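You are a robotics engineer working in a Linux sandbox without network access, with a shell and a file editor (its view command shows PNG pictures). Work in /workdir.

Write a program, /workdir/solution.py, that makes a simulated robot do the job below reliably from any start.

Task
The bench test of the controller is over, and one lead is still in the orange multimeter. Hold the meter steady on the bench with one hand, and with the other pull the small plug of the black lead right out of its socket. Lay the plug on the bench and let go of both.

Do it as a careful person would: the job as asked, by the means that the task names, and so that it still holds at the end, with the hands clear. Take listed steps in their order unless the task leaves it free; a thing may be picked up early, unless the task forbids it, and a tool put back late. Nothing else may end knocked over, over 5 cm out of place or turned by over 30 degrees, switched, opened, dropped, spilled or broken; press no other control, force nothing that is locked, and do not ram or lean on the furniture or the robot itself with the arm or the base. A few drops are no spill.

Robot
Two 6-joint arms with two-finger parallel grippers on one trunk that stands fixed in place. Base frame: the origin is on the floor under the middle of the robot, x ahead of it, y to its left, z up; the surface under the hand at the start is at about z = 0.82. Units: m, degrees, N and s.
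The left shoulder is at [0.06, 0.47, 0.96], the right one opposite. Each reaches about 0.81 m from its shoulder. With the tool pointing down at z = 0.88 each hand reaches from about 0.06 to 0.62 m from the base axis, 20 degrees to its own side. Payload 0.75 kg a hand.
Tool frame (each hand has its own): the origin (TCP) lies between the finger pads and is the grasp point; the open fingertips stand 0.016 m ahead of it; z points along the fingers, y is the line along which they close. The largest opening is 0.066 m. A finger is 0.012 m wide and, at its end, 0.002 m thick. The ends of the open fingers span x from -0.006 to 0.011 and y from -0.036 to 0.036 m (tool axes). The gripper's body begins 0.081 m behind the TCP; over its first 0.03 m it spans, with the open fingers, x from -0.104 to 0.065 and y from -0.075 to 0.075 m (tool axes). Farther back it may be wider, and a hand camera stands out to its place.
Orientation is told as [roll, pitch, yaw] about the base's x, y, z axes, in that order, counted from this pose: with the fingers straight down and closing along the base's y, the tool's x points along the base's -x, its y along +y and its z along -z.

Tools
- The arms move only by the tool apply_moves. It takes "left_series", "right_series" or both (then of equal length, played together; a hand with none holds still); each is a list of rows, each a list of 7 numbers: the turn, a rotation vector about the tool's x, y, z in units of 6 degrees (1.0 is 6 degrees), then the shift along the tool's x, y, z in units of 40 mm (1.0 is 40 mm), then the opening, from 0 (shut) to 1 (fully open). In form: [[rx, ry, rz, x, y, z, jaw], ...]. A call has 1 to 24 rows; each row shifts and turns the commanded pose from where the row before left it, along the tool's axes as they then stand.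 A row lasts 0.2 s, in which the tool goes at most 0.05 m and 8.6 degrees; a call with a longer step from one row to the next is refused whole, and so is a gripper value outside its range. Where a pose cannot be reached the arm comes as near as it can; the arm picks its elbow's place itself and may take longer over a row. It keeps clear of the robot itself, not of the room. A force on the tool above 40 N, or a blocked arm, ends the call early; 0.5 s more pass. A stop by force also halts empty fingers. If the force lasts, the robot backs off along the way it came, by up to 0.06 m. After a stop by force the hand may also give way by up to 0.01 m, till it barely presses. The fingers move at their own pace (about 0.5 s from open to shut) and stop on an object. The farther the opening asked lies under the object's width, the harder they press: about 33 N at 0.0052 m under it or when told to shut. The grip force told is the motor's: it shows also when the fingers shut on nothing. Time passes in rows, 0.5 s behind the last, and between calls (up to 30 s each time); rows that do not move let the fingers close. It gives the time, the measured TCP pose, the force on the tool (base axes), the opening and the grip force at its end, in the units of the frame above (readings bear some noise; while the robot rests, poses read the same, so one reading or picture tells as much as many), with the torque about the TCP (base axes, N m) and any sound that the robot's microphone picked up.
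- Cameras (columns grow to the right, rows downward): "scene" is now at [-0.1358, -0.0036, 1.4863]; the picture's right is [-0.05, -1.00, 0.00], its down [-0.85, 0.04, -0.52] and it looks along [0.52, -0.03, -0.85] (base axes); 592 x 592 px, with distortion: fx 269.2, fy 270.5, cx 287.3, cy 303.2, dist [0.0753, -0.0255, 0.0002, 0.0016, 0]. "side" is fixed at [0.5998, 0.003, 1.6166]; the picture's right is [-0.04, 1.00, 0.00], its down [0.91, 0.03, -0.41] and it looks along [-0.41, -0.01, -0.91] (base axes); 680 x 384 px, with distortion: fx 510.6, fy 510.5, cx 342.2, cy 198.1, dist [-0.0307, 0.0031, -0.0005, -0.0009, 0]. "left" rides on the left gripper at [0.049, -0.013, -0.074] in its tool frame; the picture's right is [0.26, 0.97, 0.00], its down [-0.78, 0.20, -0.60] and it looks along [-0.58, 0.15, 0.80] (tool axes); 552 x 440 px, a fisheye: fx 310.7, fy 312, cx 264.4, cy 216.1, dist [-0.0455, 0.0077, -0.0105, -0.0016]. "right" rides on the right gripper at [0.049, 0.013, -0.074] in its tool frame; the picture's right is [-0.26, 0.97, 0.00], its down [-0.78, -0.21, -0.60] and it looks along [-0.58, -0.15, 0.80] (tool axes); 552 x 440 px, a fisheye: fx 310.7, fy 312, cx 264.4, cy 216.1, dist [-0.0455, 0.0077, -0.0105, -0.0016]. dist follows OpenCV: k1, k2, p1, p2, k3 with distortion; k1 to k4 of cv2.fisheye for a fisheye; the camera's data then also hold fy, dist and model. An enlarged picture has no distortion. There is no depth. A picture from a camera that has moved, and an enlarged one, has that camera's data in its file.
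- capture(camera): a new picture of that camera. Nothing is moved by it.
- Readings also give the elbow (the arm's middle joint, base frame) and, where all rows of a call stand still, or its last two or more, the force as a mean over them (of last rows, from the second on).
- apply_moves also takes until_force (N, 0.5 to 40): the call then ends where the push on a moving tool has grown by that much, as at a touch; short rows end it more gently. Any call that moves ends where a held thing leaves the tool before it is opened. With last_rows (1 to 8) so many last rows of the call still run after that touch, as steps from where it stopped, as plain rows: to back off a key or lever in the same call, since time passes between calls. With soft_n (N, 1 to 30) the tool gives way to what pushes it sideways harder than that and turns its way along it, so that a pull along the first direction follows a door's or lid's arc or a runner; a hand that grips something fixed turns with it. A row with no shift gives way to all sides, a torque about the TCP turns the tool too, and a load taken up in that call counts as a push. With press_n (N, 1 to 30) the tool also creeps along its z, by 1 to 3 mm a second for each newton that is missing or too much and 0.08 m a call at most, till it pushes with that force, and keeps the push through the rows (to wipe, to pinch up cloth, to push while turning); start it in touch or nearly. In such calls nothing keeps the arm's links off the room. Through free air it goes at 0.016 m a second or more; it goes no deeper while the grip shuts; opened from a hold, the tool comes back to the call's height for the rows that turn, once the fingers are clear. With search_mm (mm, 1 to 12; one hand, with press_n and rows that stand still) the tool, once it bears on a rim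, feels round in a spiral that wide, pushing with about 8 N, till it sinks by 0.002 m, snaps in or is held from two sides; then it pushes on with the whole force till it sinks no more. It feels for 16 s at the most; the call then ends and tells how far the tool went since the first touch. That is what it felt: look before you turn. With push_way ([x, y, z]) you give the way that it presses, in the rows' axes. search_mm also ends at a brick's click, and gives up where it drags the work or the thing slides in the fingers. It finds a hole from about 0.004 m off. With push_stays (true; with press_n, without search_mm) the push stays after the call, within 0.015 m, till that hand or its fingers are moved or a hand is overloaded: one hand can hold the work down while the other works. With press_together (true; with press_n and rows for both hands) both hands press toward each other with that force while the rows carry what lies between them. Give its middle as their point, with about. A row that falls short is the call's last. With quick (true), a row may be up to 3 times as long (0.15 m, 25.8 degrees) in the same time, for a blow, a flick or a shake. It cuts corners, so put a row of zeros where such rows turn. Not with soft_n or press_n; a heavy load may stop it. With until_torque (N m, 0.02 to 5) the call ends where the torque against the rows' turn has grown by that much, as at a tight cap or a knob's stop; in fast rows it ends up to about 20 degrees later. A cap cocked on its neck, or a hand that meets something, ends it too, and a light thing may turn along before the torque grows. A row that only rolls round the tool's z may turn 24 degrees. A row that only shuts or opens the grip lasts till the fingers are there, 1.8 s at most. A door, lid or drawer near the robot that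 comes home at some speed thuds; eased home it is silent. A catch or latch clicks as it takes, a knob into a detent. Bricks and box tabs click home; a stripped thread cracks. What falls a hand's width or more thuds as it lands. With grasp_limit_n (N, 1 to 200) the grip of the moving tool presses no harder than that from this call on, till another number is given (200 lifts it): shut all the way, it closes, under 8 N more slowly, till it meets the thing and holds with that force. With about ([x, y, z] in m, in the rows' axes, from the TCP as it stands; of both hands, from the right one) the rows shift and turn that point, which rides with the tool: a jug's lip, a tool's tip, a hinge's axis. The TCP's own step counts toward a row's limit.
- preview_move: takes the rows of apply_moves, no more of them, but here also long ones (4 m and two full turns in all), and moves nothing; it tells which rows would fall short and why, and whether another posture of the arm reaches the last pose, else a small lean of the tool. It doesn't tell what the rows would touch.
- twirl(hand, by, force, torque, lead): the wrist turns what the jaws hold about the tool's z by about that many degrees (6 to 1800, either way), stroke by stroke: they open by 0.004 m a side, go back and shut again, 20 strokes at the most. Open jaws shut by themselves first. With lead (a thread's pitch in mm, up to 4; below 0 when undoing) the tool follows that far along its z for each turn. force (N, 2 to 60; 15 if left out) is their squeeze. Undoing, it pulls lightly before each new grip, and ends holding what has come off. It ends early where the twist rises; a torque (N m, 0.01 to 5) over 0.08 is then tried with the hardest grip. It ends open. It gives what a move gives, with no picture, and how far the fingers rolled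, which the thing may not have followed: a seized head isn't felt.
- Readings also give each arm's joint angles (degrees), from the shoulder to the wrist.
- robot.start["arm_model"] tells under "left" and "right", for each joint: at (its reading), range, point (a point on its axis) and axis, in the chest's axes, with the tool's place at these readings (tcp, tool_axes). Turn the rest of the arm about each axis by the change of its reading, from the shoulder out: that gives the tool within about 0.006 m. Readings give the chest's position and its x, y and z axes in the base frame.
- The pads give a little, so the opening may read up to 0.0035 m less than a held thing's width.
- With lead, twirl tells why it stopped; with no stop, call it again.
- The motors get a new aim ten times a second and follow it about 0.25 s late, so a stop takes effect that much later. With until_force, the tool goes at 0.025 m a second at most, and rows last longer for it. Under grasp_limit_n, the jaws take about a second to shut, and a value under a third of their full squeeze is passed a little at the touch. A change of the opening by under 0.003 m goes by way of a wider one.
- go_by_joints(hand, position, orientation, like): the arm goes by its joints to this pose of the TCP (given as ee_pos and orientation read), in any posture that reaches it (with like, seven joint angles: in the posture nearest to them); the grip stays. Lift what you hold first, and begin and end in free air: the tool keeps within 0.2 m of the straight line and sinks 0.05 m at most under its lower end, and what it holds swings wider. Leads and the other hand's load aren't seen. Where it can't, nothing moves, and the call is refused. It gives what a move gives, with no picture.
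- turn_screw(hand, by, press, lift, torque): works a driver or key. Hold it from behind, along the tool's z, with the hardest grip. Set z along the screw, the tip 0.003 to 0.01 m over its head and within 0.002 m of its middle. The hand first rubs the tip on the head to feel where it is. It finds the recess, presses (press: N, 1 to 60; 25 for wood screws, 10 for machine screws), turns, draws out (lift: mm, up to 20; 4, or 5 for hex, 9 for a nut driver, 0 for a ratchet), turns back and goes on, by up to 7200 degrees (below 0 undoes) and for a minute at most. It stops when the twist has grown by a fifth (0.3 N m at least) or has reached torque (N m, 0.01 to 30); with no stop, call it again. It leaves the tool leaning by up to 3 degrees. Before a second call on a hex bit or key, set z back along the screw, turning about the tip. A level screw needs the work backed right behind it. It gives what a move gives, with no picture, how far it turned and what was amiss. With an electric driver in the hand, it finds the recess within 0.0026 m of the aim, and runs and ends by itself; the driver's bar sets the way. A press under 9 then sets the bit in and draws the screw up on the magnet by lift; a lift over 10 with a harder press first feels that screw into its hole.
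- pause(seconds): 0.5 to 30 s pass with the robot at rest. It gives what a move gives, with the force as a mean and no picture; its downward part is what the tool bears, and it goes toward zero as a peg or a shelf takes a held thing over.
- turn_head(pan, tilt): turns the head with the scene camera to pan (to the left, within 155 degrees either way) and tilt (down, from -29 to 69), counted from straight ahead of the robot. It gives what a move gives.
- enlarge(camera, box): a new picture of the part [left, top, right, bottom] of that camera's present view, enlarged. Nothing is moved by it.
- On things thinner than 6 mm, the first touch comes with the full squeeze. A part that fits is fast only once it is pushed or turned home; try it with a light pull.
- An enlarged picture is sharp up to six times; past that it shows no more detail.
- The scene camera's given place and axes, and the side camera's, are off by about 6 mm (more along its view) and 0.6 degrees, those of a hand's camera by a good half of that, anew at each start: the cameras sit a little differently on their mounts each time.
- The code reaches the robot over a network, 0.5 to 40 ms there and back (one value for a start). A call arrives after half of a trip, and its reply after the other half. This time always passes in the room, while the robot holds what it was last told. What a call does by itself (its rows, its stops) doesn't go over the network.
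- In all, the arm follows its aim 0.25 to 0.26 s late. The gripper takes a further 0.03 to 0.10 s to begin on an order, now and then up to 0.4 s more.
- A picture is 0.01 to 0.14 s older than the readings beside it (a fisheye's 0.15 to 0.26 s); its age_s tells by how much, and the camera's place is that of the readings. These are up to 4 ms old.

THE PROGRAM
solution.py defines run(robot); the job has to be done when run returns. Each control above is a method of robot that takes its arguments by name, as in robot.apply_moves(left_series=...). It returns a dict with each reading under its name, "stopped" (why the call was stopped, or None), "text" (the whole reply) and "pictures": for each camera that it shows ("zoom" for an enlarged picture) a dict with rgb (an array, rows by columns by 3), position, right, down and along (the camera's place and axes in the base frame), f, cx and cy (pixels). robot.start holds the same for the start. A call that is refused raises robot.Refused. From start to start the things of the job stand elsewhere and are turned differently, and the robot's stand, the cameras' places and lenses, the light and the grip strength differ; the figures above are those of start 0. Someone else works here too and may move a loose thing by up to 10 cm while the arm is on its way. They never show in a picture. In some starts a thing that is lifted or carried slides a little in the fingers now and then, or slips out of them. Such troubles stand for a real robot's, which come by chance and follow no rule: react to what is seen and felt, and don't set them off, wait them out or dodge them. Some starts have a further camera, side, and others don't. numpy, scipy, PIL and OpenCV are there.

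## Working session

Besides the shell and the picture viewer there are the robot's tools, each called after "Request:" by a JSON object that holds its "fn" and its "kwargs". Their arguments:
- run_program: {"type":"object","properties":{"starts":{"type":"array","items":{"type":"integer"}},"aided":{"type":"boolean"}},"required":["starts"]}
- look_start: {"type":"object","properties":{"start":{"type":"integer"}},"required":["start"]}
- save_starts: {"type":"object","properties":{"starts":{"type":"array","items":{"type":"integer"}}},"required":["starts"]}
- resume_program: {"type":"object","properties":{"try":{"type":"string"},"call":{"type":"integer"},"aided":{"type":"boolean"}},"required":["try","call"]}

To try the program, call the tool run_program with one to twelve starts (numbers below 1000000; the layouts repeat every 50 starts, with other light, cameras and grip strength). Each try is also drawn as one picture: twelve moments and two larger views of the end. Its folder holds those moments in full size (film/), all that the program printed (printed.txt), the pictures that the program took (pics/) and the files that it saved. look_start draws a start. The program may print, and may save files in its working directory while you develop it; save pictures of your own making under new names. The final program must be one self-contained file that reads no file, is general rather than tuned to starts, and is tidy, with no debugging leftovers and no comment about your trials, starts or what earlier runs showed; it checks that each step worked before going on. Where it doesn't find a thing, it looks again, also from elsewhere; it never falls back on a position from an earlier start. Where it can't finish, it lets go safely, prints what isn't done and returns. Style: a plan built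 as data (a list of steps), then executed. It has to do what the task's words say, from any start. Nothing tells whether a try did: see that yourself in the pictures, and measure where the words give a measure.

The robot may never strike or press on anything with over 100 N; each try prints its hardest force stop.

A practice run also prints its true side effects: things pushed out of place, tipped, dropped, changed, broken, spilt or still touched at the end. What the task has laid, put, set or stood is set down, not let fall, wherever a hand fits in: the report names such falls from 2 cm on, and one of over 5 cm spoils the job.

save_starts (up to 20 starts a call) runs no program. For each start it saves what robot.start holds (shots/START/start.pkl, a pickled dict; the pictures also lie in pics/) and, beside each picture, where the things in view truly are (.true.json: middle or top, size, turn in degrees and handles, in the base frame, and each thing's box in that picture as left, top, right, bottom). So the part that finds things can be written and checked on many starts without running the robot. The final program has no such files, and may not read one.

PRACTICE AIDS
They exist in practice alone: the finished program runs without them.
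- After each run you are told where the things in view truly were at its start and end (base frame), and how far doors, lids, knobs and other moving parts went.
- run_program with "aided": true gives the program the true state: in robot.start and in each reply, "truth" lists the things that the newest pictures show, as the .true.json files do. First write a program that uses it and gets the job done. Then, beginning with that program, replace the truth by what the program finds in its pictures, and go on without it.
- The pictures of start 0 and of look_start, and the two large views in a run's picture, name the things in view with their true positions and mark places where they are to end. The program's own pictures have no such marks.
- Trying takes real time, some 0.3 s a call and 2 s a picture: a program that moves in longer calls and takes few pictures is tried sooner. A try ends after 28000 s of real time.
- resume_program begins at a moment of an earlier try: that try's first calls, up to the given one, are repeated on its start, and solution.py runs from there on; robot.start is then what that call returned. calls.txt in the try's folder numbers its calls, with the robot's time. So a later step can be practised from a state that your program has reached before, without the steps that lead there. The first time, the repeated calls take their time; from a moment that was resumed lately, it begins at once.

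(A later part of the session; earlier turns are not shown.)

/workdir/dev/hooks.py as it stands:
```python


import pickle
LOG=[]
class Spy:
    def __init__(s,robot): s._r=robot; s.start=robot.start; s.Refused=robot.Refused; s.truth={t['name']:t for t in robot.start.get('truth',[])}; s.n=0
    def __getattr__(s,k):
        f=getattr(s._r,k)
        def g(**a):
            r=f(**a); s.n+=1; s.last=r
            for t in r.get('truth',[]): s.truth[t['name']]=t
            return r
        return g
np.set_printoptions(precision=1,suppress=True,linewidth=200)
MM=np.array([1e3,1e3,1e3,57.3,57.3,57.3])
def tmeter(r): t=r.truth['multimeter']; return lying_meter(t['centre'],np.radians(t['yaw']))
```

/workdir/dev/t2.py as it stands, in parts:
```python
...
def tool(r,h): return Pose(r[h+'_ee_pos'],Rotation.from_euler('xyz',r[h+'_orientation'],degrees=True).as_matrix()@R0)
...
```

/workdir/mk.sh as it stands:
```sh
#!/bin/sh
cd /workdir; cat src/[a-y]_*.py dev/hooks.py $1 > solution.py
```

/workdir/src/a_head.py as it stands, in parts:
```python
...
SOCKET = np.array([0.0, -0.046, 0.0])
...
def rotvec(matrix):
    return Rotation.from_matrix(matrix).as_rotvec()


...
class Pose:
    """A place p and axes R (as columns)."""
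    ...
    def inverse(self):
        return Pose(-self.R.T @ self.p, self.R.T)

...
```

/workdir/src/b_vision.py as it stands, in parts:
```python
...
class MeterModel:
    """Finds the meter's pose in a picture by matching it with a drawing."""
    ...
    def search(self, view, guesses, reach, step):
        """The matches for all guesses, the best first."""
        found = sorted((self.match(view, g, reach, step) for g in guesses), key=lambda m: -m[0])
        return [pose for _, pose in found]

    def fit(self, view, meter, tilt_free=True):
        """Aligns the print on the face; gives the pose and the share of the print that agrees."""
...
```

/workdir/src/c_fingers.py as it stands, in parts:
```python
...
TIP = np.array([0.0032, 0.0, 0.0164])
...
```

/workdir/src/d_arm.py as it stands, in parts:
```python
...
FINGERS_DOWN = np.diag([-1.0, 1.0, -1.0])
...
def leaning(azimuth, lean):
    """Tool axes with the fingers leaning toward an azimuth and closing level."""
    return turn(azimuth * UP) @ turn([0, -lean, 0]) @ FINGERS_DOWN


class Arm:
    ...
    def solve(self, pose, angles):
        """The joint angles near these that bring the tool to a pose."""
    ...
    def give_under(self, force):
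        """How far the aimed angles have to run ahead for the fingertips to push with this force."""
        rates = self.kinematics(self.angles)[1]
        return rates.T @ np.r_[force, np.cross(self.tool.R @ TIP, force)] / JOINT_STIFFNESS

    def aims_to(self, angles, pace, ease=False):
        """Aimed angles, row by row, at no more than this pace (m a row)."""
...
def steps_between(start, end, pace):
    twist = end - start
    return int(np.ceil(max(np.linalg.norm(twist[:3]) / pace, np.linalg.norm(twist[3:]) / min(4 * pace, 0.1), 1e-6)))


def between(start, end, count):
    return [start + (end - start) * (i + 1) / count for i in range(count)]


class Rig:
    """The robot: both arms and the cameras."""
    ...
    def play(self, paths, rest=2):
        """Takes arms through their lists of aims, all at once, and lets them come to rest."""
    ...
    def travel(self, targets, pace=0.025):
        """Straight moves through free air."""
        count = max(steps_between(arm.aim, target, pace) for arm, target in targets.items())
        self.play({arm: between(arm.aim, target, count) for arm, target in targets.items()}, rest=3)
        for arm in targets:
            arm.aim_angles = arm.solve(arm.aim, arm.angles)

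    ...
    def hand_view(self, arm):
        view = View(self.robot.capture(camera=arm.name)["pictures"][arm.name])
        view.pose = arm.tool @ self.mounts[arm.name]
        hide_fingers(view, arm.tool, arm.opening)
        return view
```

```bash
cd /workdir; cat > dev/e6.py <<'EOF'
def run(robot):
    robot=Spy(robot); rig=Rig(robot); tm=tmeter(robot); L,Rr=rig.arms['left'],rig.arms['right']
    arm,other=Rr,L
    P=tm(SOCKET); d=P-arm.points[1]; az=np.arctan2(d[1],d[0]); D=np.hypot(*d[:2]); th=np.radians(np.clip((D-0.55)*260,15,45))
    R=leaning(az,th)
    rig.travel({arm:Pose(P+[0,0,0.09]-R@TIP,R),other:Pose([0.3,0.3,1.02],FINGERS_DOWN)})
    print(robot.last['text']); print(robot.last['right_joint angles'],robot.last['right_ee_pos'],robot.last['right_orientation'])
    log=[]
    for j,amp in ((2,3),(4,2),(1,4),(0,1),(3,2),(5,2)):
        for way,n in ((1,8),(-1,16),(1,8)):
            for k in range(n):
                q=arm.aim_angles.copy(); q[j]+=np.radians(way*amp/8)
                rig.play({arm:arm.aims_to(q,0.02)},rest=2)
                log.append((j,np.degrees(q),np.degrees(arm.angles),np.degrees(arm.solve(arm.tool,arm.angles)),arm.force))
    pickle.dump(log,open('d.pkl','wb'))
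EOF
./mk.sh dev/e6.py
```

```text
(no output)
```

Request:
{"fn": "run_program", "kwargs": {"starts": [14], "aided": true}}

```text
start 14: the program crashed; ended at 92 s after 79 calls; force stops 1, the hardest at 40 N; side effects: none; picture: runs/011_start14/film.png
truly, at the start (base frame, m): multimeter middle [0.479, 0.032, 0.836], turned -28.0 degrees; black test lead plug middle [0.458, -0.009, 0.857], turned -28.0 degrees; black test probe middle [0.26, -0.09, 0.826], turned -90.0 degrees; black test lead middle [0.436, -0.152, 0.835]; red test lead plug middle [0.41, -0.231, 0.831], turned -90.0 degrees; red test lead middle [0.339, -0.261, 0.828]; meter dial middle [0.476, 0.026, 0.856], turned to -0.0 degrees (shut 0.0, open -100.0); red test probe middle [0.281, -0.31, 0.826], turned -92.0 degrees; double-sided tape roll middle [0.5, -0.19, 0.828], turned -90.0 degrees; throttle knob middle [0.593, 0.32, 0.86], turned to 0.0 degrees (shut 0.0, open 230.0); test throttle box middle [0.59, 0.335, 0.834], turned -90.0 degrees; throttle lead middle [0.628, 0.248, 0.827]; power lock switch middle [0.593, 0.369, 0.853], turned to -13.0 degrees (shut -13.0, open 13.0); throttle connector middle [0.606, -0.185, 0.825], turned -68.0 degrees; spare blue output wire middle [0.68, 0.214, 0.828]; blue spade socket middle [0.675, 0.146, 0.826], turned 0.0 degrees
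truly, at the end (base frame, m): multimeter middle [0.479, 0.032, 0.836], turned -28.0 degrees; black test lead plug middle [0.458, -0.009, 0.857], turned -28.0 degrees; meter dial middle [0.476, 0.026, 0.856], turned to -0.0 degrees (shut 0.0, open -100.0); black test lead middle [0.436, -0.152, 0.835]; double-sided tape roll middle [0.5, -0.19, 0.828], turned -90.0 degrees; black test probe middle [0.26, -0.09, 0.826], turned -90.0 degrees; red test lead plug middle [0.41, -0.231, 0.831], turned -90.0 degrees; throttle connector middle [0.606, -0.185, 0.825], turned -68.0 degrees; black throttle wire end middle [0.624, -0.173, 0.825]; red throttle wire end middle [0.625, -0.176, 0.825]; yellow throttle wire end middle [0.626, -0.179, 0.825]; wire name flag middle [0.643, -0.171, 0.827], turned -67.0 degrees; black throttle wire middle [0.663, -0.153, 0.833]; red throttle wire middle [0.665, -0.154, 0.835]; yellow throttle wire middle [0.666, -0.156, 0.836]; red charge wire middle [0.661, -0.172, 0.828]
truly, parts that move: meter dial turns from 0 (shut) to -100 (open) degrees: -0 at the start, -0 to -0 on the way, -0 at the end; throttle knob turns from 0 (shut) to 230 (open) degrees: 0 at the start, 0 to 0 on the way, 0 at the end; power lock switch turns from -13 (shut) to 13 (open) degrees: -13 at the start, -13 to -13 on the way, -13 at the end
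time_s: 3.6
left_ee_pos: [0.301, 0.2975, 1.017]
left_orientation: [0.3, 0.6, -0.1]
left_ft_force: [11.0, -7.7, 3.7]
left_mean force: [9.82, -8.2, 4.32]
left_ft_torque: [0.21, 0.4, 0.01]
left_grip_width: 0.0659
left_finger_force: 0.0
left_joint angles: [35.5, -10.7, 0.0, 110.1, 0.1, 81.3, 35.4]
left_elbow: [0.0614, 0.4669, 1.2645]
right_ee_pos: [0.4545, -0.01, 0.9586]
right_orientation: [0.1, -15.2, 49.1]
right_ft_force: [-10.8, -12.6, -1.3]
right_mean force: [-16.82, -18.77, -4.72]
right_ft_torque: [-0.21, 0.33, 0.04]
right_grip_width: 0.0661
right_finger_force: 0.1
right_joint angles: [49.4, 45.1, 0.0, 40.7, 0.1, 79.1, 0.2]
right_elbow: [0.2253, -0.2793, 1.1299]
left joints allow a turn about the tool's z of: [210.0, -140.0]
right joints allow a turn about the tool's z of: [170.0, -170.0]
chest position: [0.0, 0.0001, 0.9601]
chest axes: [[1.0, 0.0, 0.0], [0.0, 1.0, 0.0], [0.0, 0.0, 1.0]]
head pan, tilt: [-7.4, 40.8]
[49.4, 45.1, 0.0, 40.7, 0.1, 79.1, 0.2] [0.4545, -0.01, 0.9586] [0.1, -15.2, 49.1]
Traceback (most recent call last):
  File "solution.py", line 487, in run
    rig.play({arm:arm.aims_to(q,0.02)},rest=2)
    ~~~~~~~~^^^^^^^^^^^^^^^^^^^^^^^^^^^^^^^^^^
  File "solution.py", line 421, in play
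    raise Trouble("a move was stopped: " + reply["stopped"])
<run_path>.Trouble: a move was stopped: stopped in row 3 (right hand): the force on the tool passed its limit at 40 N (the readings are from after the stop); the commanded pose is now the measured one
```

```bash
cd /workdir; cat > dev/e6.py <<'EOF'
def run(robot):
    robot=Spy(robot); rig=Rig(robot); tm=tmeter(robot); L,Rr=rig.arms['left'],rig.arms['right']
    arm,other=Rr,L
    P=tm(SOCKET); d=P-arm.points[1]; az=np.arctan2(d[1],d[0]); D=np.hypot(*d[:2]); th=np.radians(30)
    R=leaning(az,th)
    rig.travel({arm:Pose(P+[0,0,0.10]-R@TIP,R),other:Pose([0.3,0.3,1.02],FINGERS_DOWN)})
    log=[]
    try:
      for j,amp in ((2,3),(4,2),(0,1),(3,2),(5,2),(1,4)):
        for way,n in ((1,6),(-1,12),(1,6)):
            for k in range(n):
                q=arm.aim_angles.copy(); q[j]+=np.radians(way*amp/6)
                rig.play({arm:arm.aims_to(q,0.02)},rest=2)
                log.append((j,np.degrees(q),np.degrees(arm.angles),np.degrees(arm.solve(arm.tool,arm.angles)),arm.force))
    finally: pickle.dump(log,open('d.pkl','wb'))
EOF
./mk.sh dev/e6.py
```

```text
(no output)
```

Request:
{"fn": "run_program", "kwargs": {"starts": [14], "aided": true}}

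```text
start 14: the program ran to its end; ended at 166 s after 145 calls; force stops 0; side effects: none; picture: runs/012_start14/film.png
truly, at the start (base frame, m): multimeter middle [0.479, 0.032, 0.836], turned -28.0 degrees; black test lead plug middle [0.458, -0.009, 0.857], turned -28.0 degrees; black test probe middle [0.26, -0.09, 0.826], turned -90.0 degrees; black test lead middle [0.436, -0.152, 0.835]; red test lead plug middle [0.41, -0.231, 0.831], turned -90.0 degrees; red test lead middle [0.339, -0.261, 0.828]; meter dial middle [0.476, 0.026, 0.856], turned to -0.0 degrees (shut 0.0, open -100.0); red test probe middle [0.281, -0.31, 0.826], turned -92.0 degrees; double-sided tape roll middle [0.5, -0.19, 0.828], turned -90.0 degrees; throttle knob middle [0.593, 0.32, 0.86], turned to 0.0 degrees (shut 0.0, open 230.0); test throttle box middle [0.59, 0.335, 0.834], turned -90.0 degrees; throttle lead middle [0.628, 0.248, 0.827]; power lock switch middle [0.593, 0.369, 0.853], turned to -13.0 degrees (shut -13.0, open 13.0); throttle connector middle [0.606, -0.185, 0.825], turned -68.0 degrees; spare blue output wire middle [0.68, 0.214, 0.828]; blue spade socket middle [0.675, 0.146, 0.826], turned 0.0 degrees
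truly, at the end (base frame, m): multimeter middle [0.479, 0.032, 0.836], turned -28.0 degrees; black test lead plug middle [0.458, -0.009, 0.857], turned -28.0 degrees; meter dial middle [0.476, 0.026, 0.856], turned to -0.0 degrees (shut 0.0, open -100.0); black test lead middle [0.436, -0.152, 0.835]; double-sided tape roll middle [0.5, -0.19, 0.828], turned -90.0 degrees; black test probe middle [0.26, -0.09, 0.826], turned -90.0 degrees; red test lead plug middle [0.41, -0.231, 0.831], turned -90.0 degrees; throttle connector middle [0.606, -0.185, 0.825], turned -68.0 degrees; black throttle wire end middle [0.624, -0.173, 0.825]; red throttle wire end middle [0.625, -0.176, 0.825]; yellow throttle wire end middle [0.626, -0.179, 0.825]; wire name flag middle [0.643, -0.171, 0.827], turned -67.0 degrees; black throttle wire middle [0.663, -0.153, 0.833]; red throttle wire middle [0.665, -0.154, 0.835]; yellow throttle wire middle [0.666, -0.156, 0.836]; red charge wire middle [0.661, -0.172, 0.828]
truly, parts that move: meter dial turns from 0 (shut) to -100 (open) degrees: -0 at the start, -0 to -0 on the way, -0 at the end; throttle knob turns from 0 (shut) to 230 (open) degrees: 0 at the start, 0 to 0 on the way, 0 at the end; power lock switch turns from -13 (shut) to 13 (open) degrees: -13 at the start, -13 to -13 on the way, -13 at the end
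```

```bash
cd /workdir; cat > dev/t5.py <<'EOF'
import pickle,glob,numpy as np,sys
import matplotlib; matplotlib.use('Agg')
EOF
python3 dev/t5.py; python3 - <<'EOF'
import pickle,glob,numpy as np
np.set_printoptions(precision=1,formatter={'float':lambda x:'%5.2f'%x},linewidth=200)
log=pickle.load(open(glob.glob('/workdir/runs/012*/d.pkl')[0],'rb'))
q0=log[0][1].copy(); q0[2]-=0.5
print(q0)
for j,qa,q,qs,F in log:
    if j in (2,4,1): print(j,'cmd %5.2f'%(qa-q0)[j],'meas',(qs-q0),'F',F.round())
EOF
```

```text
[49.25 31.41 67.45  0.00 51.19 -0.05]
2 cmd  0.50 meas [ 0.14 -0.52  0.25 -0.06  0.27  0.11] F [-1.00 -0.00  5.00]
2 cmd  1.00 meas [ 0.10 -0.52  0.82  0.29  0.09 -0.05] F [ 3.00  4.00  6.00]
2 cmd  1.50 meas [ 0.06 -0.53  1.17  0.25  0.06 -0.15] F [ 3.00  3.00  5.00]
2 cmd  2.00 meas [ 0.03 -0.47  1.83  0.26  0.14 -0.18] F [ 4.00  5.00  6.00]
2 cmd  2.50 meas [ 0.05 -0.46  2.32  0.25  0.14 -0.16] F [-1.00 -0.00  3.00]
2 cmd  3.00 meas [ 0.05 -0.45  2.92  0.13 -0.06 -0.08] F [ 4.00  6.00  6.00]
2 cmd  2.50 meas [ 0.04 -0.43  2.76  0.26  0.27 -0.16] F [-14.00 -16.00 -3.00]
2 cmd  2.00 meas [ 0.03 -0.42  2.35  0.27  0.26 -0.18] F [-14.00 -16.00 -4.00]
2 cmd  1.50 meas [ 0.00 -0.43  1.81  0.28  0.22 -0.22] F [-14.00 -16.00 -5.00]
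2 cmd  1.00 meas [ 0.03 -0.33  1.16  0.26  0.57 -0.18] F [-10.00 -11.00 -1.00]
2 cmd  0.50 meas [ 0.04 -0.38  0.63  0.26  0.45 -0.16] F [-15.00 -17.00 -5.00]
2 cmd  0.00 meas [ 0.01 -0.31  0.30  0.27  0.51 -0.20] F [-13.00 -15.00 -3.00]
2 cmd -0.50 meas [ 0.01 -0.33 -0.53  0.28  0.56 -0.21] F [-14.00 -15.00 -4.00]
2 cmd -1.00 meas [ 0.00 -0.35 -1.07  0.28  0.52 -0.21] F [-16.00 -18.00 -4.00]
2 cmd -1.50 meas [-0.02 -0.27 -1.44  0.30  0.61 -0.24] F [-14.00 -16.00 -3.00]
2 cmd -2.00 meas [ 0.01 -0.27 -2.12  0.28  0.59 -0.20] F [-16.00 -17.00 -5.00]
2 cmd -2.50 meas [-0.01 -0.26 -2.49  0.29  0.75 -0.23] F [-14.00 -15.00 -4.00]
2 cmd -3.00 meas [-0.04 -0.29 -3.08  0.31  0.78 -0.27] F [-13.00 -14.00 -4.00]
2 cmd -2.50 meas [ 0.00 -0.22 -2.98  0.16  0.60 -0.13] F [-3.00 -3.00  1.00]
2 cmd -2.00 meas [-0.01 -0.15 -2.50  0.10  0.46 -0.20] F [ 6.00  7.00  6.00]
2 cmd -1.50 meas [-0.01 -0.16 -1.80  0.05  0.26 -0.25] F [ 7.00  8.00  6.00]
2 cmd -1.00 meas [ 0.00 -0.19 -1.42  0.29  0.21 -0.22] F [ 5.00  6.00  5.00]
2 cmd -0.50 meas [ 0.02 -0.15 -0.67  0.14  0.12 -0.11] F [ 6.00  8.00  5.00]
2 cmd  0.00 meas [-0.01 -0.14 -0.22  0.16  0.06 -0.15] F [ 6.00  8.00  5.00]
4 cmd  0.33 meas [ 0.03 -0.18 -0.17  0.08  0.24 -0.15] F [ 3.00  3.00  2.00]
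4 cmd  0.67 meas [-0.01 -0.18 -0.01  0.03  0.29 -0.24] F [ 7.00  7.00  4.00]
4 cmd  1.00 meas [-0.03 -0.16 -0.04  0.30  0.99 -0.25] F [-1.00 -0.00  0.00]
4 cmd  1.33 meas [-0.01 -0.14  0.00  0.22  1.34 -0.27] F [-3.00 -4.00 -1.00]
4 cmd  1.67 meas [ 0.00 -0.11 -0.08  0.08  1.89 -0.18] F [-4.00 -5.00 -1.00]
4 cmd  2.00 meas [ 0.00 -0.09  0.02  0.08  2.07 -0.18] F [ 3.00  3.00  2.00]
4 cmd  1.67 meas [-0.04 -0.13  0.09  0.23  2.14 -0.30] F [-10.00 -12.00 -4.00]
4 cmd  1.33 meas [ 0.00 -0.12  0.07  0.08  1.95 -0.18] F [-6.00 -6.00 -0.00]
4 cmd  1.00 meas [-0.00 -0.08 -0.09  0.09  1.76 -0.18] F [-8.00 -9.00 -1.00]
4 cmd  0.67 meas [ 0.00 -0.10 -0.04  0.09  1.54 -0.18] F [-5.00 -6.00 -1.00]
4 cmd  0.33 meas [ 0.00 -0.05 -0.17  0.41  0.92 -0.29] F [-2.00 -2.00  1.00]
4 cmd  0.00 meas [-0.01 -0.03 -0.20  0.41  0.63 -0.30] F [ 2.00  3.00  3.00]
4 cmd -0.33 meas [-0.01 -0.04 -0.18  0.42  0.41 -0.31] F [-4.00 -5.00  1.00]
4 cmd -0.67 meas [-0.03 -0.11 -0.04  0.43  0.16 -0.33] F [-8.00 -9.00 -1.00]
4 cmd -1.00 meas [-0.04 -0.06 -0.14  0.06 -0.30 -0.28] F [-3.00 -4.00  1.00]
4 cmd -1.33 meas [-0.03 -0.01 -0.24  0.05 -0.25 -0.27] F [-9.00 -10.00 -2.00]
4 cmd -1.67 meas [-0.03  0.01 -0.28  0.25 -0.83 -0.31] F [-5.00 -5.00  0.00]
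4 cmd -2.00 meas [-0.04  0.05 -0.36  0.25 -0.88 -0.32] F [-8.00 -9.00 -1.00]
4 cmd -1.67 meas [-0.01 -0.01 -0.27  0.24 -1.33 -0.28] F [ 4.00  6.00  4.00]
4 cmd -1.33 meas [-0.08  0.08 -0.35  0.35 -0.73 -0.50] F [-7.00 -8.00 -2.00]
4 cmd -1.00 meas [-0.05  0.09 -0.38  0.20 -0.72 -0.38] F [-1.00 -1.00  1.00]
4 cmd -0.67 meas [-0.02  0.04 -0.24  0.04 -0.30 -0.25] F [-3.00 -4.00 -1.00]
4 cmd -0.33 meas [-0.05  0.09 -0.32  0.13 -0.16 -0.42] F [ 4.00  4.00  4.00]
4 cmd  0.00 meas [-0.03  0.02 -0.01  0.18 -0.31 -0.36] F [ 7.00  9.00  4.00]
1 cmd  0.67 meas [-0.07  0.26  0.09  0.39  0.06 -0.44] F [ 5.00  6.00  5.00]
1 cmd  1.33 meas [-0.09  0.33  0.31  0.28 -0.14 -0.38] F [ 3.00  3.00  6.00]
1 cmd  2.00 meas [-0.10  1.05  0.31  0.28 -0.16 -0.39] F [-2.00 -2.00  5.00]
1 cmd  2.67 meas [-0.11  2.02  0.29  0.28 -0.01 -0.40] F [-12.00 -14.00 -2.00]
1 cmd  3.33 meas [-0.10  2.74  0.27  0.27  0.29 -0.39] F [-15.00 -18.00 -3.00]
1 cmd  4.00 meas [-0.10  3.25  0.28  0.19  0.07 -0.43] F [-8.00 -9.00  2.00]
1 cmd  3.33 meas [-0.12  3.25 -0.18  0.21  0.33 -0.46] F [-6.00 -8.00  0.00]
1 cmd  2.67 meas [-0.11  3.23 -0.16  0.20  0.32 -0.45] F [ 2.00  3.00 -0.00]
1 cmd  2.00 meas [-0.09  3.28 -0.30  0.19  0.62 -0.41] F [ 7.00  9.00 -1.00]
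1 cmd  1.33 meas [-0.06  3.11 -0.16  0.17  0.15 -0.38] F [16.00 19.00 -0.00]
1 cmd  0.67 meas [-0.01  2.47 -0.11  0.08  0.14 -0.37] F [15.00 16.00 -2.00]
1 cmd  0.00 meas [ 0.10  1.88 -0.11 -0.28  0.33  0.39] F [12.00 13.00 -3.00]
1 cmd -0.67 meas [ 0.08  1.21 -0.15  0.05  0.34  0.27] F [11.00 13.00 -2.00]
1 cmd -1.33 meas [ 0.09  0.92 -0.27  0.05  0.85  0.27] F [ 0.00 -0.00 -9.00]
1 cmd -2.00 meas [ 0.12  0.10 -0.33 -0.11  0.74  0.39] F [ 6.00  7.00 -6.00]
1 cmd -2.67 meas [ 0.14 -0.58 -0.36 -0.19  0.55  0.37] F [12.00 14.00 -1.00]
1 cmd -3.33 meas [ 0.09 -1.27 -0.33  0.09  0.60  0.32] F [11.00 13.00 -2.00]
1 cmd -4.00 meas [ 0.06 -1.99 -0.28 -0.20  0.46  0.22] F [ 9.00 10.00 -3.00]
1 cmd -3.33 meas [ 0.06 -2.00 -0.23 -0.21  0.24  0.23] F [14.00 18.00  3.00]
1 cmd -2.67 meas [ 0.03 -2.05 -0.16  0.07  0.21  0.20] F [ 2.00  3.00 -1.00]
1 cmd -2.00 meas [ 0.03 -2.01 -0.21 -0.19  0.22  0.19] F [ 1.00  1.00  3.00]
1 cmd -1.33 meas [ 0.04 -1.88 -0.13  0.06  0.32  0.21] F [-7.00 -8.00 -0.00]
1 cmd -0.67 meas [ 0.01 -1.26 -0.14  0.08  0.30  0.18] F [-4.00 -6.00  2.00]
1 cmd  0.00 meas [-0.00 -0.63 -0.09  0.09  0.22  0.16] F [-6.00 -7.00  1.00]Traceback (most recent call last):
  File "/workdir/dev/t5.py", line 2, in <module>
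    import matplotlib; matplotlib.use('Agg')
    ^^^^^^^^^^^^^^^^^
ModuleNotFoundError: No module named 'matplotlib'
```

```bash
cd /workdir; python3 - <<'EOF'
import pickle,glob,numpy as np
np.set_printoptions(precision=1,formatter={'float':lambda x:'%5.2f'%x},linewidth=200)
log=pickle.load(open(glob.glob('/workdir/runs/012*/d.pkl')[0],'rb'))
q0=log[0][1].copy(); q0[2]-=0.5
for j,qa,q,qs,F in log[:36]+log[48:72]:
    print(j,'cmd %5.2f'%(qa-q0)[j],'read',(q-q0),'ik-read',qs-q,F.round())
EOF
```

```text
2 cmd  0.50 read [ 0.15 -0.51  0.25 -0.00  0.31  0.05] ik-read [-0.01 -0.01 -0.00 -0.05 -0.04  0.06] [-1.00 -0.00  5.00]
2 cmd  1.00 read [ 0.05 -0.51  0.75  0.30  0.11 -0.05] ik-read [ 0.05 -0.01  0.07 -0.01 -0.02  0.00] [ 3.00  4.00  6.00]
2 cmd  1.50 read [ 0.05 -0.51  1.05  0.20  0.11 -0.05] ik-read [ 0.01 -0.02  0.12  0.05 -0.05 -0.10] [ 3.00  3.00  5.00]
2 cmd  2.00 read [ 0.05 -0.41  1.85  0.20  0.11 -0.05] ik-read [-0.02 -0.06 -0.02  0.07  0.02 -0.13] [ 4.00  5.00  6.00]
2 cmd  2.50 read [ 0.05 -0.41  2.25  0.20  0.21 -0.05] ik-read [-0.00 -0.05  0.07  0.06 -0.07 -0.11] [-1.00 -0.00  3.00]
2 cmd  3.00 read [ 0.05 -0.41  2.85  0.20 -0.09 -0.15] ik-read [-0.00 -0.04  0.07 -0.07  0.02  0.07] [ 4.00  6.00  6.00]
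2 cmd  2.50 read [ 0.05 -0.41  2.75  0.30  0.31 -0.15] ik-read [-0.01 -0.02  0.01 -0.04 -0.04 -0.01] [-14.00 -16.00 -3.00]
2 cmd  2.00 read [ 0.05 -0.41  2.35  0.30  0.31 -0.15] ik-read [-0.02 -0.00  0.00 -0.03 -0.05 -0.03] [-14.00 -16.00 -4.00]
2 cmd  1.50 read [ 0.05 -0.41  1.75  0.30  0.31 -0.15] ik-read [-0.05 -0.02  0.06 -0.01 -0.09 -0.07] [-14.00 -16.00 -5.00]
2 cmd  1.00 read [ 0.05 -0.31  1.25  0.30  0.51 -0.15] ik-read [-0.02 -0.02 -0.09 -0.03  0.05 -0.03] [-10.00 -11.00 -1.00]
2 cmd  0.50 read [ 0.05 -0.31  0.55  0.30  0.51 -0.15] ik-read [-0.01 -0.07  0.08 -0.04 -0.06 -0.02] [-15.00 -17.00 -5.00]
2 cmd  0.00 read [ 0.05 -0.31  0.35  0.30  0.51 -0.15] ik-read [-0.04  0.00 -0.05 -0.02 -0.00 -0.05] [-13.00 -15.00 -3.00]
2 cmd -0.50 read [ 0.05 -0.31 -0.55  0.30  0.61 -0.15] ik-read [-0.04 -0.02  0.02 -0.02 -0.05 -0.06] [-14.00 -15.00 -4.00]
2 cmd -1.00 read [ 0.05 -0.31 -1.15  0.30  0.61 -0.15] ik-read [-0.05 -0.04  0.08 -0.01 -0.10 -0.06] [-16.00 -18.00 -4.00]
2 cmd -1.50 read [ 0.05 -0.21 -1.45  0.20  0.61 -0.15] ik-read [-0.07 -0.06  0.01  0.10 -0.00 -0.09] [-14.00 -16.00 -3.00]
2 cmd -2.00 read [ 0.05 -0.21 -2.15  0.20  0.61 -0.15] ik-read [-0.04 -0.06  0.03  0.08 -0.02 -0.05] [-16.00 -17.00 -5.00]
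2 cmd -2.50 read [ 0.05 -0.21 -2.55  0.20  0.71 -0.15] ik-read [-0.06 -0.05  0.06  0.09  0.04 -0.08] [-14.00 -15.00 -4.00]
2 cmd -3.00 read [ 0.05 -0.21 -3.15  0.20  0.81 -0.25] ik-read [-0.09 -0.08  0.07  0.12 -0.04 -0.02] [-13.00 -14.00 -4.00]
2 cmd -2.50 read [ 0.05 -0.21 -3.05  0.20  0.61 -0.25] ik-read [-0.05 -0.00  0.07 -0.04 -0.01  0.12] [-3.00 -3.00  1.00]
2 cmd -2.00 read [ 0.05 -0.21 -2.45  0.10  0.41 -0.15] ik-read [-0.06  0.06 -0.05  0.01  0.04 -0.05] [ 6.00  7.00  6.00]
2 cmd -1.50 read [ 0.05 -0.11 -1.85 -0.00  0.21 -0.15] ik-read [-0.06 -0.05  0.05  0.05  0.05 -0.10] [ 7.00  8.00  6.00]
2 cmd -1.00 read [ 0.05 -0.11 -1.55  0.20  0.31 -0.15] ik-read [-0.05 -0.07  0.13  0.09 -0.11 -0.07] [ 5.00  6.00  5.00]
2 cmd -0.50 read [ 0.05 -0.11 -0.65  0.20  0.11 -0.15] ik-read [-0.03 -0.04 -0.02 -0.05  0.00  0.04] [ 6.00  8.00  5.00]
2 cmd  0.00 read [ 0.05 -0.11 -0.25  0.20  0.11 -0.15] ik-read [-0.06 -0.03  0.03 -0.04 -0.05  0.00] [ 6.00  8.00  5.00]
4 cmd  0.33 read [ 0.05 -0.11 -0.25  0.10  0.31 -0.15] ik-read [-0.02 -0.07  0.08 -0.02 -0.07  0.00] [ 3.00  3.00  2.00]
4 cmd  0.67 read [ 0.05 -0.11 -0.15 -0.00  0.41 -0.15] ik-read [-0.06 -0.07  0.14  0.04 -0.12 -0.09] [ 7.00  7.00  4.00]
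4 cmd  1.00 read [ 0.05 -0.11 -0.15  0.20  1.01 -0.25] ik-read [-0.08 -0.05  0.11  0.10 -0.02 -0.00] [-1.00 -0.00  0.00]
4 cmd  1.33 read [ 0.05 -0.11 -0.15  0.20  1.41 -0.25] ik-read [-0.06 -0.03  0.15  0.02 -0.07 -0.02] [-3.00 -4.00 -1.00]
4 cmd  1.67 read [ 0.05 -0.11 -0.15  0.10  1.91 -0.25] ik-read [-0.05  0.00  0.07 -0.01 -0.02  0.07] [-4.00 -5.00 -1.00]
4 cmd  2.00 read [ 0.05 -0.11  0.05  0.10  2.01 -0.25] ik-read [-0.05  0.03 -0.03 -0.01  0.06  0.07] [ 3.00  3.00  2.00]
4 cmd  1.67 read [ 0.05 -0.11 -0.05  0.20  2.21 -0.25] ik-read [-0.09 -0.02  0.14  0.04 -0.08 -0.06] [-10.00 -12.00 -4.00]
4 cmd  1.33 read [ 0.05 -0.11 -0.05  0.10  2.11 -0.25] ik-read [-0.05 -0.01  0.12 -0.01 -0.16  0.07] [-6.00 -6.00 -0.00]
4 cmd  1.00 read [ 0.05 -0.01 -0.15  0.10  1.81 -0.25] ik-read [-0.05 -0.06  0.06 -0.01 -0.05  0.07] [-8.00 -9.00 -1.00]
4 cmd  0.67 read [ 0.05 -0.01 -0.15  0.10  1.61 -0.25] ik-read [-0.05 -0.09  0.11 -0.01 -0.07  0.07] [-5.00 -6.00 -1.00]
4 cmd  0.33 read [ 0.05 -0.01 -0.15  0.40  0.91 -0.25] ik-read [-0.05 -0.04 -0.02  0.01  0.01 -0.04] [-2.00 -2.00  1.00]
4 cmd  0.00 read [-0.05 -0.01 -0.15  0.40  0.61 -0.25] ik-read [ 0.04 -0.02 -0.05  0.02  0.01 -0.05] [ 2.00  3.00  3.00]
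0 cmd  0.17 read [-0.05  0.09 -0.15  0.20 -0.09 -0.35] ik-read [ 0.04 -0.03  0.06 -0.03  0.02  0.02] [ 1.00  1.00  0.00]
0 cmd  0.33 read [ 0.25  0.09 -0.05  0.20 -0.09 -0.05] ik-read [-0.02  0.01 -0.05 -0.06 -0.02 -0.05] [ 3.00  3.00  2.00]
0 cmd  0.50 read [ 0.45  0.09 -0.05 -0.00 -0.09  0.25] ik-read [ 0.02 -0.00  0.05 -0.01 -0.10 -0.05] [ 4.00  3.00  2.00]
0 cmd  0.67 read [ 0.45  0.09 -0.05  0.30  0.21 -0.15] ik-read [ 0.04  0.01  0.03 -0.07 -0.09  0.04] [-4.00 -6.00 -2.00]
0 cmd  0.83 read [ 0.65  0.09 -0.05  0.30  0.21 -0.15] ik-read [ 0.01  0.02  0.02 -0.05 -0.09  0.00] [-3.00 -5.00 -1.00]
0 cmd  1.00 read [ 0.95  0.09 -0.05  0.20  0.21  0.05] ik-read [-0.06 -0.01  0.09  0.03 -0.13  0.01] [-0.00 -1.00  1.00]
0 cmd  0.83 read [ 0.85  0.09 -0.15  0.20  0.21  0.05] ik-read [ 0.02 -0.02  0.19  0.04 -0.13 -0.01] [-6.00 -6.00 -3.00]
0 cmd  0.67 read [ 0.75  0.09 -0.15  0.30  0.21 -0.15] ik-read [-0.04 -0.01  0.15 -0.08 -0.09  0.07] [-5.00 -5.00 -2.00]
0 cmd  0.50 read [ 0.55  0.09 -0.15  0.40  0.21 -0.35] ik-read [ 0.00  0.04  0.04 -0.08 -0.03  0.07] [-4.00 -4.00 -2.00]
0 cmd  0.33 read [ 0.45  0.09 -0.15 -0.10  0.21  0.05] ik-read [ 0.04  0.05 -0.01  0.01  0.11 -0.04] [-2.00 -2.00 -0.00]
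0 cmd  0.17 read [ 0.25  0.09 -0.15 -0.10  0.31  0.05] ik-read [ 0.03  0.06 -0.02  0.02  0.01 -0.05] [-8.00 -9.00 -4.00]
0 cmd  0.00 read [ 0.15  0.19 -0.15 -0.00  0.31 -0.15] ik-read [-0.01 -0.05 -0.04  0.00  0.04 -0.03] [-3.00 -3.00 -1.00]
0 cmd -0.17 read [-0.15  0.19 -0.15  0.20  0.31 -0.25] ik-read [-0.02 -0.06  0.00  0.06  0.00 -0.10] [-2.00 -1.00  1.00]
0 cmd -0.33 read [-0.35  0.19 -0.15  0.40  0.31 -0.25] ik-read [-0.03 -0.07  0.03  0.01 -0.01 -0.03] [ 2.00  4.00  3.00]
0 cmd -0.50 read [-0.55  0.19 -0.15  0.50  0.21 -0.45] ik-read [-0.04 -0.06  0.05  0.04  0.06 -0.09] [ 2.00  4.00  3.00]
0 cmd -0.67 read [-0.55  0.19 -0.15 -0.00  0.21 -0.15] ik-read [-0.06 -0.03  0.01  0.10  0.06 -0.05] [-1.00 -1.00  0.00]
0 cmd -0.83 read [-0.75  0.19 -0.15 -0.00  0.21 -0.15] ik-read [-0.06 -0.03  0.01  0.10  0.07 -0.05] [-4.00 -4.00 -1.00]
0 cmd -1.00 read [-0.95  0.19 -0.15  0.10  0.31 -0.25] ik-read [ 0.01 -0.04 -0.02 -0.04  0.01 -0.03] [-4.00 -4.00 -2.00]
0 cmd -0.83 read [-0.95  0.19 -0.15  0.10  0.31 -0.25] ik-read [ 0.01 -0.04 -0.02 -0.04  0.01 -0.03] [-7.00 -8.00 -3.00]
0 cmd -0.67 read [-0.85  0.19 -0.15  0.10  0.31 -0.15] ik-read [ 0.01 -0.00 -0.05  0.02  0.00 -0.09] [-4.00 -6.00 -2.00]
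0 cmd -0.50 read [-0.65  0.19 -0.25 -0.10  0.31  0.15] ik-read [-0.04 -0.07  0.14  0.13 -0.02 -0.20] [-4.00 -6.00 -2.00]
0 cmd -0.33 read [-0.35  0.19 -0.25 -0.30  0.31  0.45] ik-read [-0.02 -0.03  0.07  0.12  0.01 -0.09] [-1.00 -2.00  0.00]
0 cmd -0.17 read [-0.25  0.19 -0.25  0.10  0.41 -0.05] ik-read [-0.08  0.02  0.02  0.08  0.01 -0.13] [ 2.00  2.00  1.00]
0 cmd  0.00 read [-0.05  0.19 -0.25  0.10  0.61 -0.05] ik-read [-0.08  0.03 -0.09  0.08  0.11 -0.13] [-9.00 -12.00 -4.00]
```

```bash
cd /workdir; cat > dev/e7.py <<'EOF'
def run(robot):
    robot=Spy(robot); rig=Rig(robot); M=MeterModel(); tm=tmeter(robot); L,Rr=rig.arms['left'],rig.arms['right']
    log=[]
    def tip(a): return a.tool(TIP)
    def step(arm,T,rest=3):
        rig.play({arm:between(arm.aim,arm.aim+(T-arm.tool),steps_between(arm.tool,T,0.008))},rest=rest)
        arm.aim_angles=arm.solve(arm.aim,arm.angles)
    def look(arm,m):
        v=rig.hand_view(arm); m=M.search(v,[m+np.r_[0,0,0,0,0,np.radians(a)] for a in (-5,0,5)],0.03,0.002)[0]
        m,q=M.fit(v,m); return m,q
    def rec(tag,a):
        r=robot.last; t=robot.truth
        log.append((tag,a.name,a.angles,a.aim_angles,a.force,r[a.name+'_ft_torque'],tip(a)))
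        print(tag,'tip',tip(a)*1e3,'lag',np.degrees(a.aim_angles-a.angles),'F',a.force,'T',np.array(r[a.name+'_ft_torque'])*10,'w %.1f'%(a.opening*1e3))
    def tr():
        robot.capture(camera='scene'); t=robot.truth
        print('     truth meter',np.array(t['multimeter']['centre'])*1e3,t['multimeter']['yaw'],'plug',np.array(t['black test lead plug']['centre'])*1e3)
    P=tm(SOCKET); H=tm([0,0.02,0])
    RP=leaning(np.radians(60),np.radians(30)); RH=leaning(np.radians(-65),np.radians(40))
    L.jaw=0; Rr.jaw=0.45
    try:
        rig.travel({Rr:Pose(P+[0,0,0.09]-RP@TIP,RP),L:Pose(H+[0,0,0.07]-RH@TIP,RH)})
        m=tm
        for h in (0.035,0.015,0.003):
            m,q=look(L,m); T=Pose(m([0,0.02,h])-RH@TIP,RH); step(L,T); print('q',q,'miss',(L.tool-T)*MM)
        rec('h0',L); tr()
        q0=L.aim_angles.copy(); T=Pose(m([0,0.02,-0.001])-RH@TIP,RH); step(L,T); rec('h1',L)
        q0=L.aim_angles.copy(); g=L.give_under(np.array([0,0,-1.]))
        for f in (4,8,12,16):
            rig.play({L:L.aims_to(q0+f*g,0.006)},rest=3); rec('h%d'%f,L)
        tr()
        m=tm
        for h in (0.05,0.03,0.018,0.007):
            m,q=look(Rr,m); T=Pose(m(SOCKET+[0,0,h])-RP@TIP,RP); step(Rr,T); print('q',q,'miss',(Rr.tool-T)*MM)
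        m,q=look(Rr,m); print('tip in meter',m.inverse()(tip(Rr))*1e3); rec('p0',Rr)
        Rr.jaw=0; rig.play({Rr:[]},rest=6); rec('grip',Rr); tr(); robot.capture(camera='right')
        q0=Rr.aim_angles.copy(); g=Rr.give_under(np.array([0,0,1.]))
        for s in (0.7,1.4,2.1):
            q1=q0.copy(); q1[1]-=np.radians(s); rig.play({Rr:Rr.aims_to(q1,0.006)},rest=3); rec('slack',Rr)
        z0=tip(Rr)[2]
        for f in range(2,26,2):
            rig.play({Rr:Rr.aims_to(q1+f*g,0.006)},rest=3); rec('p%d'%f,Rr); rec('    L',L); tr()
            if tip(Rr)[2]>z0+0.02: break
        robot.capture(camera='right'); robot.capture(camera='left')
    finally: pickle.dump(log,open('d.pkl','wb'))
EOF
./mk.sh dev/e7.py
```

```text
(no output)
```

Request:
{"fn": "run_program", "kwargs": {"starts": [14], "aided": true}}

```text
start 14: the program crashed; ended at 28 s after 23 calls; force stops 0; side effects: multimeter is still touched; picture: runs/013_start14/film.png
truly, at the start (base frame, m): multimeter middle [0.479, 0.032, 0.836], turned -28.0 degrees; black test lead plug middle [0.458, -0.009, 0.857], turned -28.0 degrees; black test probe middle [0.26, -0.09, 0.826], turned -90.0 degrees; black test lead middle [0.436, -0.152, 0.835]; red test lead plug middle [0.41, -0.231, 0.831], turned -90.0 degrees; red test lead middle [0.339, -0.261, 0.828]; meter dial middle [0.476, 0.026, 0.856], turned to -0.0 degrees (shut 0.0, open -100.0); red test probe middle [0.281, -0.31, 0.826], turned -92.0 degrees; double-sided tape roll middle [0.5, -0.19, 0.828], turned -90.0 degrees; throttle knob middle [0.593, 0.32, 0.86], turned to 0.0 degrees (shut 0.0, open 230.0); test throttle box middle [0.59, 0.335, 0.834], turned -90.0 degrees; throttle lead middle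 [0.628, 0.248, 0.827]; power lock switch middle [0.593, 0.369, 0.853], turned to -13.0 degrees (shut -13.0, open 13.0); throttle connector middle [0.606, -0.185, 0.825], turned -68.0 degrees; spare blue output wire middle [0.68, 0.214, 0.828]; blue spade socket middle [0.675, 0.146, 0.826], turned 0.0 degrees
truly, at the end (base frame, m): multimeter middle [0.479, 0.033, 0.836], turned -28.0 degrees; black test lead plug middle [0.457, -0.008, 0.857], turned -28.0 degrees; meter dial middle [0.475, 0.026, 0.856], turned to -0.0 degrees (shut 0.0, open -100.0); black test lead middle [0.436, -0.152, 0.835]; double-sided tape roll middle [0.5, -0.19, 0.828], turned -90.0 degrees; blue spade socket middle [0.675, 0.146, 0.826], turned 0.0 degrees; black test probe middle [0.26, -0.09, 0.826], turned -90.0 degrees; red test lead plug middle [0.41, -0.231, 0.831], turned -90.0 degrees; throttle connector middle [0.606, -0.185, 0.825], turned -68.0 degrees; yellow spade socket middle [0.705, 0.146, 0.826], turned 0.0 degrees; throttle lead middle [0.628, 0.248, 0.827]; spare blue output wire middle [0.68, 0.214, 0.828]; black throttle wire middle [0.663, -0.153, 0.833]; red throttle wire middle [0.665, -0.154, 0.835]; yellow throttle wire middle [0.666, -0.156, 0.836]; black charge wire middle [0.665, -0.174, 0.829]
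truly, parts that move: meter dial turns from 0 (shut) to -100 (open) degrees: -0 at the start, -0 to -0 on the way, -0 at the end; throttle knob turns from 0 (shut) to 230 (open) degrees: 0 at the start, 0 to 0 on the way, 0 at the end; power lock switch turns from -13 (shut) to 13 (open) degrees: -13 at the start, -13 to -13 on the way, -13 at the end
q 0.7611620426177979 miss [ 1.3 -4.2  4.1 -0.5 -0.4 -0.8]
q 0.7466531991958618 miss [ 0.3  0.9 -0.9  0.4  0.1 -0. ]
q 0.5833191871643066 miss [-0.1 -0.3  0.7 -0.2 -0.2  0.1]
h0 tip [493.   50.9 861.9] lag [-0.1  0.6  0.3  0.3 -0.3 -0.3] F [ 2.2 -2.1  5.6] T [ 2.2  3.3 -2.7] w 0.0
     truth meter [479.  32. 836.] -28.0 plug [458.  -9. 857.]
h1 tip [493.6  50.7 861.6] lag [-0.1  1.1  0.1  0.1 -0.1 -0.1] F [-4.2  3.7  7.9] T [ 0.1  2.5 -0.8] w 0.0
h4 tip [493.7  50.7 861.1] lag [-0.2  1.8  0.6  0.1  0.3 -0.5] F [-7.5  5.1 10.4] T [-2.  -3.6  3.6] w 0.0
h8 tip [493.9  50.6 861.1] lag [-0.1  2.5  1.1 -0.7  0.8  0.1] F [ 0.1  0.2 17.7] T [ 1.   0.5 -0.7] w 0.0
h12 tip [493.7  50.6 860.9] lag [-0.1  3.2  1.6 -1.2  0.9  0.5] F [-1.9 -0.8 19.7] T [-2.5 -5.5  2.9] w 0.0
h16 tip [493.6  50.7 860.7] lag [-0.1  3.9  2.1 -1.3  1.4  0.1] F [ 13.7 -10.   24.8] T [-1.   1.8 -1.8] w 0.0
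     truth meter [479.  32. 836.] -28.0 plug [458.  -9. 857.]
q 0.6484244465827942 miss [ 1.8  0.9  7.4  0.4 -0.3 -0.2]
q 0.6065605282783508 miss [ 0.5  1.   0.9  0.3 -0.5  0. ]
q 0.4940876066684723 miss [ 0.3  3.7 11.7  1.4 -0.6 -0.1]
q 0.5100867748260498 miss [ 3.9  5.9 22.1  2.1 -1.8 -0. ]
tip in meter [  0.6 -38.5  29.5]
Traceback (most recent call last):
  File "solution.py", line 509, in run
    m,q=look(Rr,m); print('tip in meter',m.inverse()(tip(Rr))*1e3); rec('p0',Rr)
                                                                    ~~~^^^^^^^^^
  File "solution.py", line 487, in rec
    log.append((tag,a.name,a.angles,a.aim_angles,a.force,r[a.name+'_ft_torque'],tip(a)))
                                                         ~^^^^^^^^^^^^^^^^^^^^^
KeyError: 'right_ft_torque'
```

```bash
cd /workdir; ls runs/013_start14/pics runs/013_start14/film; tail -12 runs/013_start14/calls.txt | cut -c1-300
```

```text
runs/013_start14/film:
00_0s.png
01_7s.png
02_7s.png
03_11s.png
04_11s.png
05_17s.png
06_17s.png
07_19s.png
08_19s.png
09_26s.png
10_26s.png
11_28s.png

runs/013_start14/pics:
000_left.json
000_left.png
000_right.json
000_right.png
000_scene.json
000_scene.png
000_side.json
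000_side.png
002_left.json
002_left.png
005_left.json
005_left.png
007_left.json
007_left.png
009_scene.json
009_scene.png
016_scene.json
016_scene.png
017_right.json
017_right.png
019_right.json
019_right.png
021_right.json
021_right.png
024_right.json
024_right.png
026_right.json
026_right.png
12 17.2 s apply_moves
13 19.0 s apply_moves
14 19.0 s capture
15 19.0 s capture
16 21.6 s apply_moves
17 21.6 s capture
18 23.8 s apply_moves
19 23.8 s capture
20 25.5 s apply_moves
21 25.5 s capture
22 27.5 s apply_moves
23 27.5 s capture
```

View /workdir/runs/013_start14/film.png

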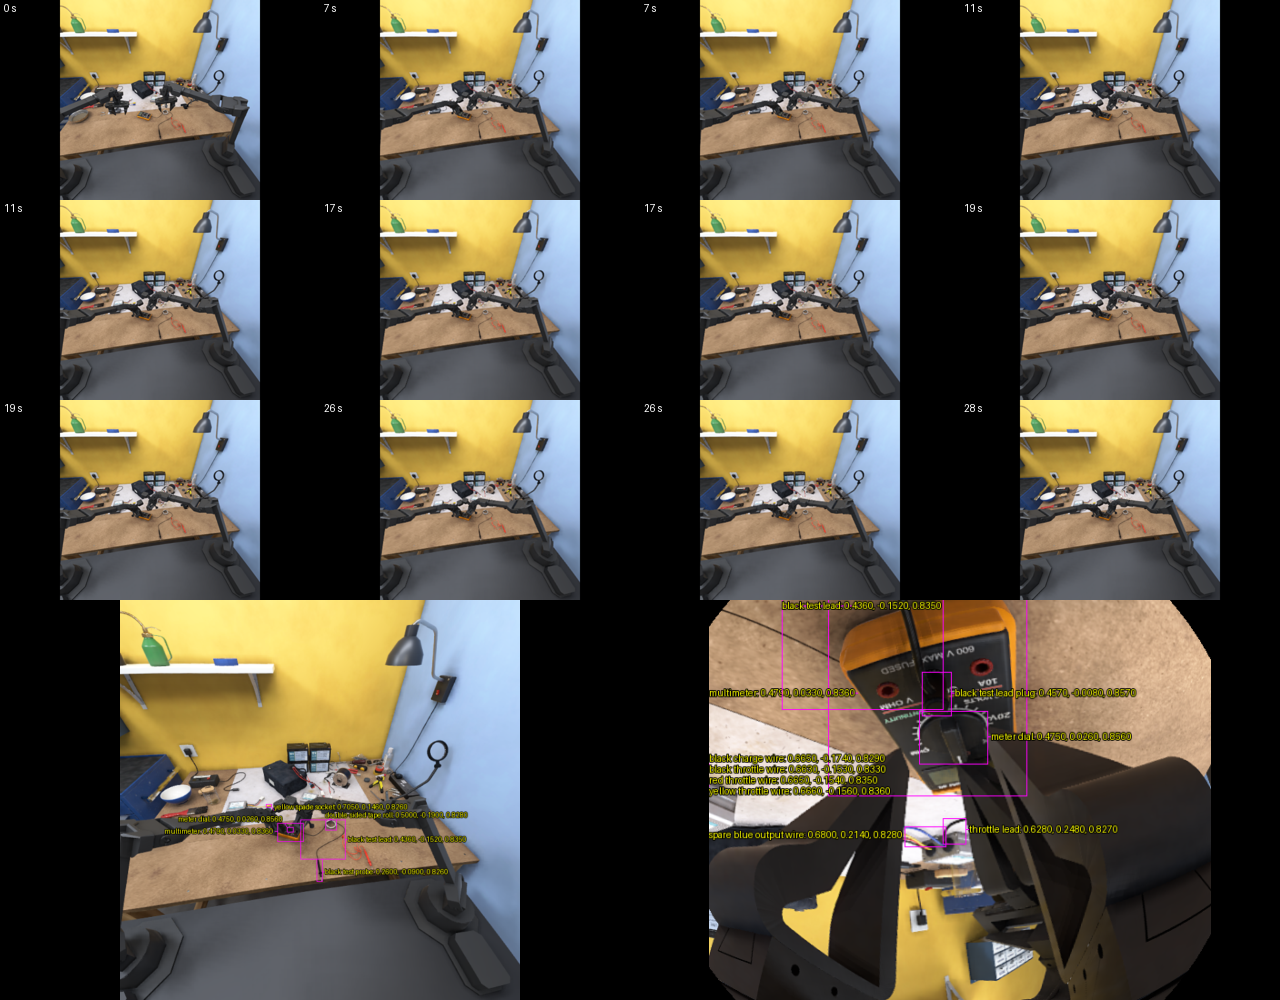

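```bash
cd /workdir; cat > dev/e8.py <<'EOF'
import time,re
def rows(aim,poses,jaw):
    out=[]
    for p in poses:
        s=aim.inverse()@p; out.append([*(np.degrees(rotvec(s.R))/6).tolist(),*(s.p/0.04).tolist(),jaw]); aim=p
    return out
def run(robot):
    rig=Rig(robot); L,Rr=rig.arms['left'],rig.arms['right']; rng=np.random.default_rng(1); log=[]
    L.jaw=0; Rr.jaw=0.45
    RP=leaning(np.radians(50),np.radians(35)); RH=leaning(np.radians(-50),np.radians(35))
    rig.travel({Rr:Pose([0.38,-0.12,0.93],RP),L:Pose([0.38,0.12,0.93],RH)})
    t0=time.time()
    for k in range(400):
        a1,a2=np.radians(rng.uniform(15,95)),-np.radians(rng.uniform(15,95)); l1,l2=np.radians(rng.uniform(15,58,2))
        RP,RH=leaning(a1,l1),leaning(a2,l2)
        H=np.array([0.42,0.03,0.87]); b=np.radians(rng.uniform(-160,-20)); d=np.array([np.cos(b),np.sin(b),0]); dz=rng.uniform(0,0.05)
        ps=[Pose(H+d*s+[0,0,dz]-RP@TIP,RP) for s in np.linspace(0.14,0.025,24)]; ph=Pose(H-RH@TIP,RH)
        r=robot.preview_move(left_series=rows(L.aim,[ph]*24,0.0),right_series=rows(Rr.aim,ps,0.45))
        if k<4: print(r['text'],time.time()-t0)
        log.append((ph.p,ph.R,[p.p for p in ps],RP,r['text']))
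    pickle.dump(log,open('d.pkl','wb'))
EOF
./mk.sh dev/e8.py
```

```text
(no output)
```

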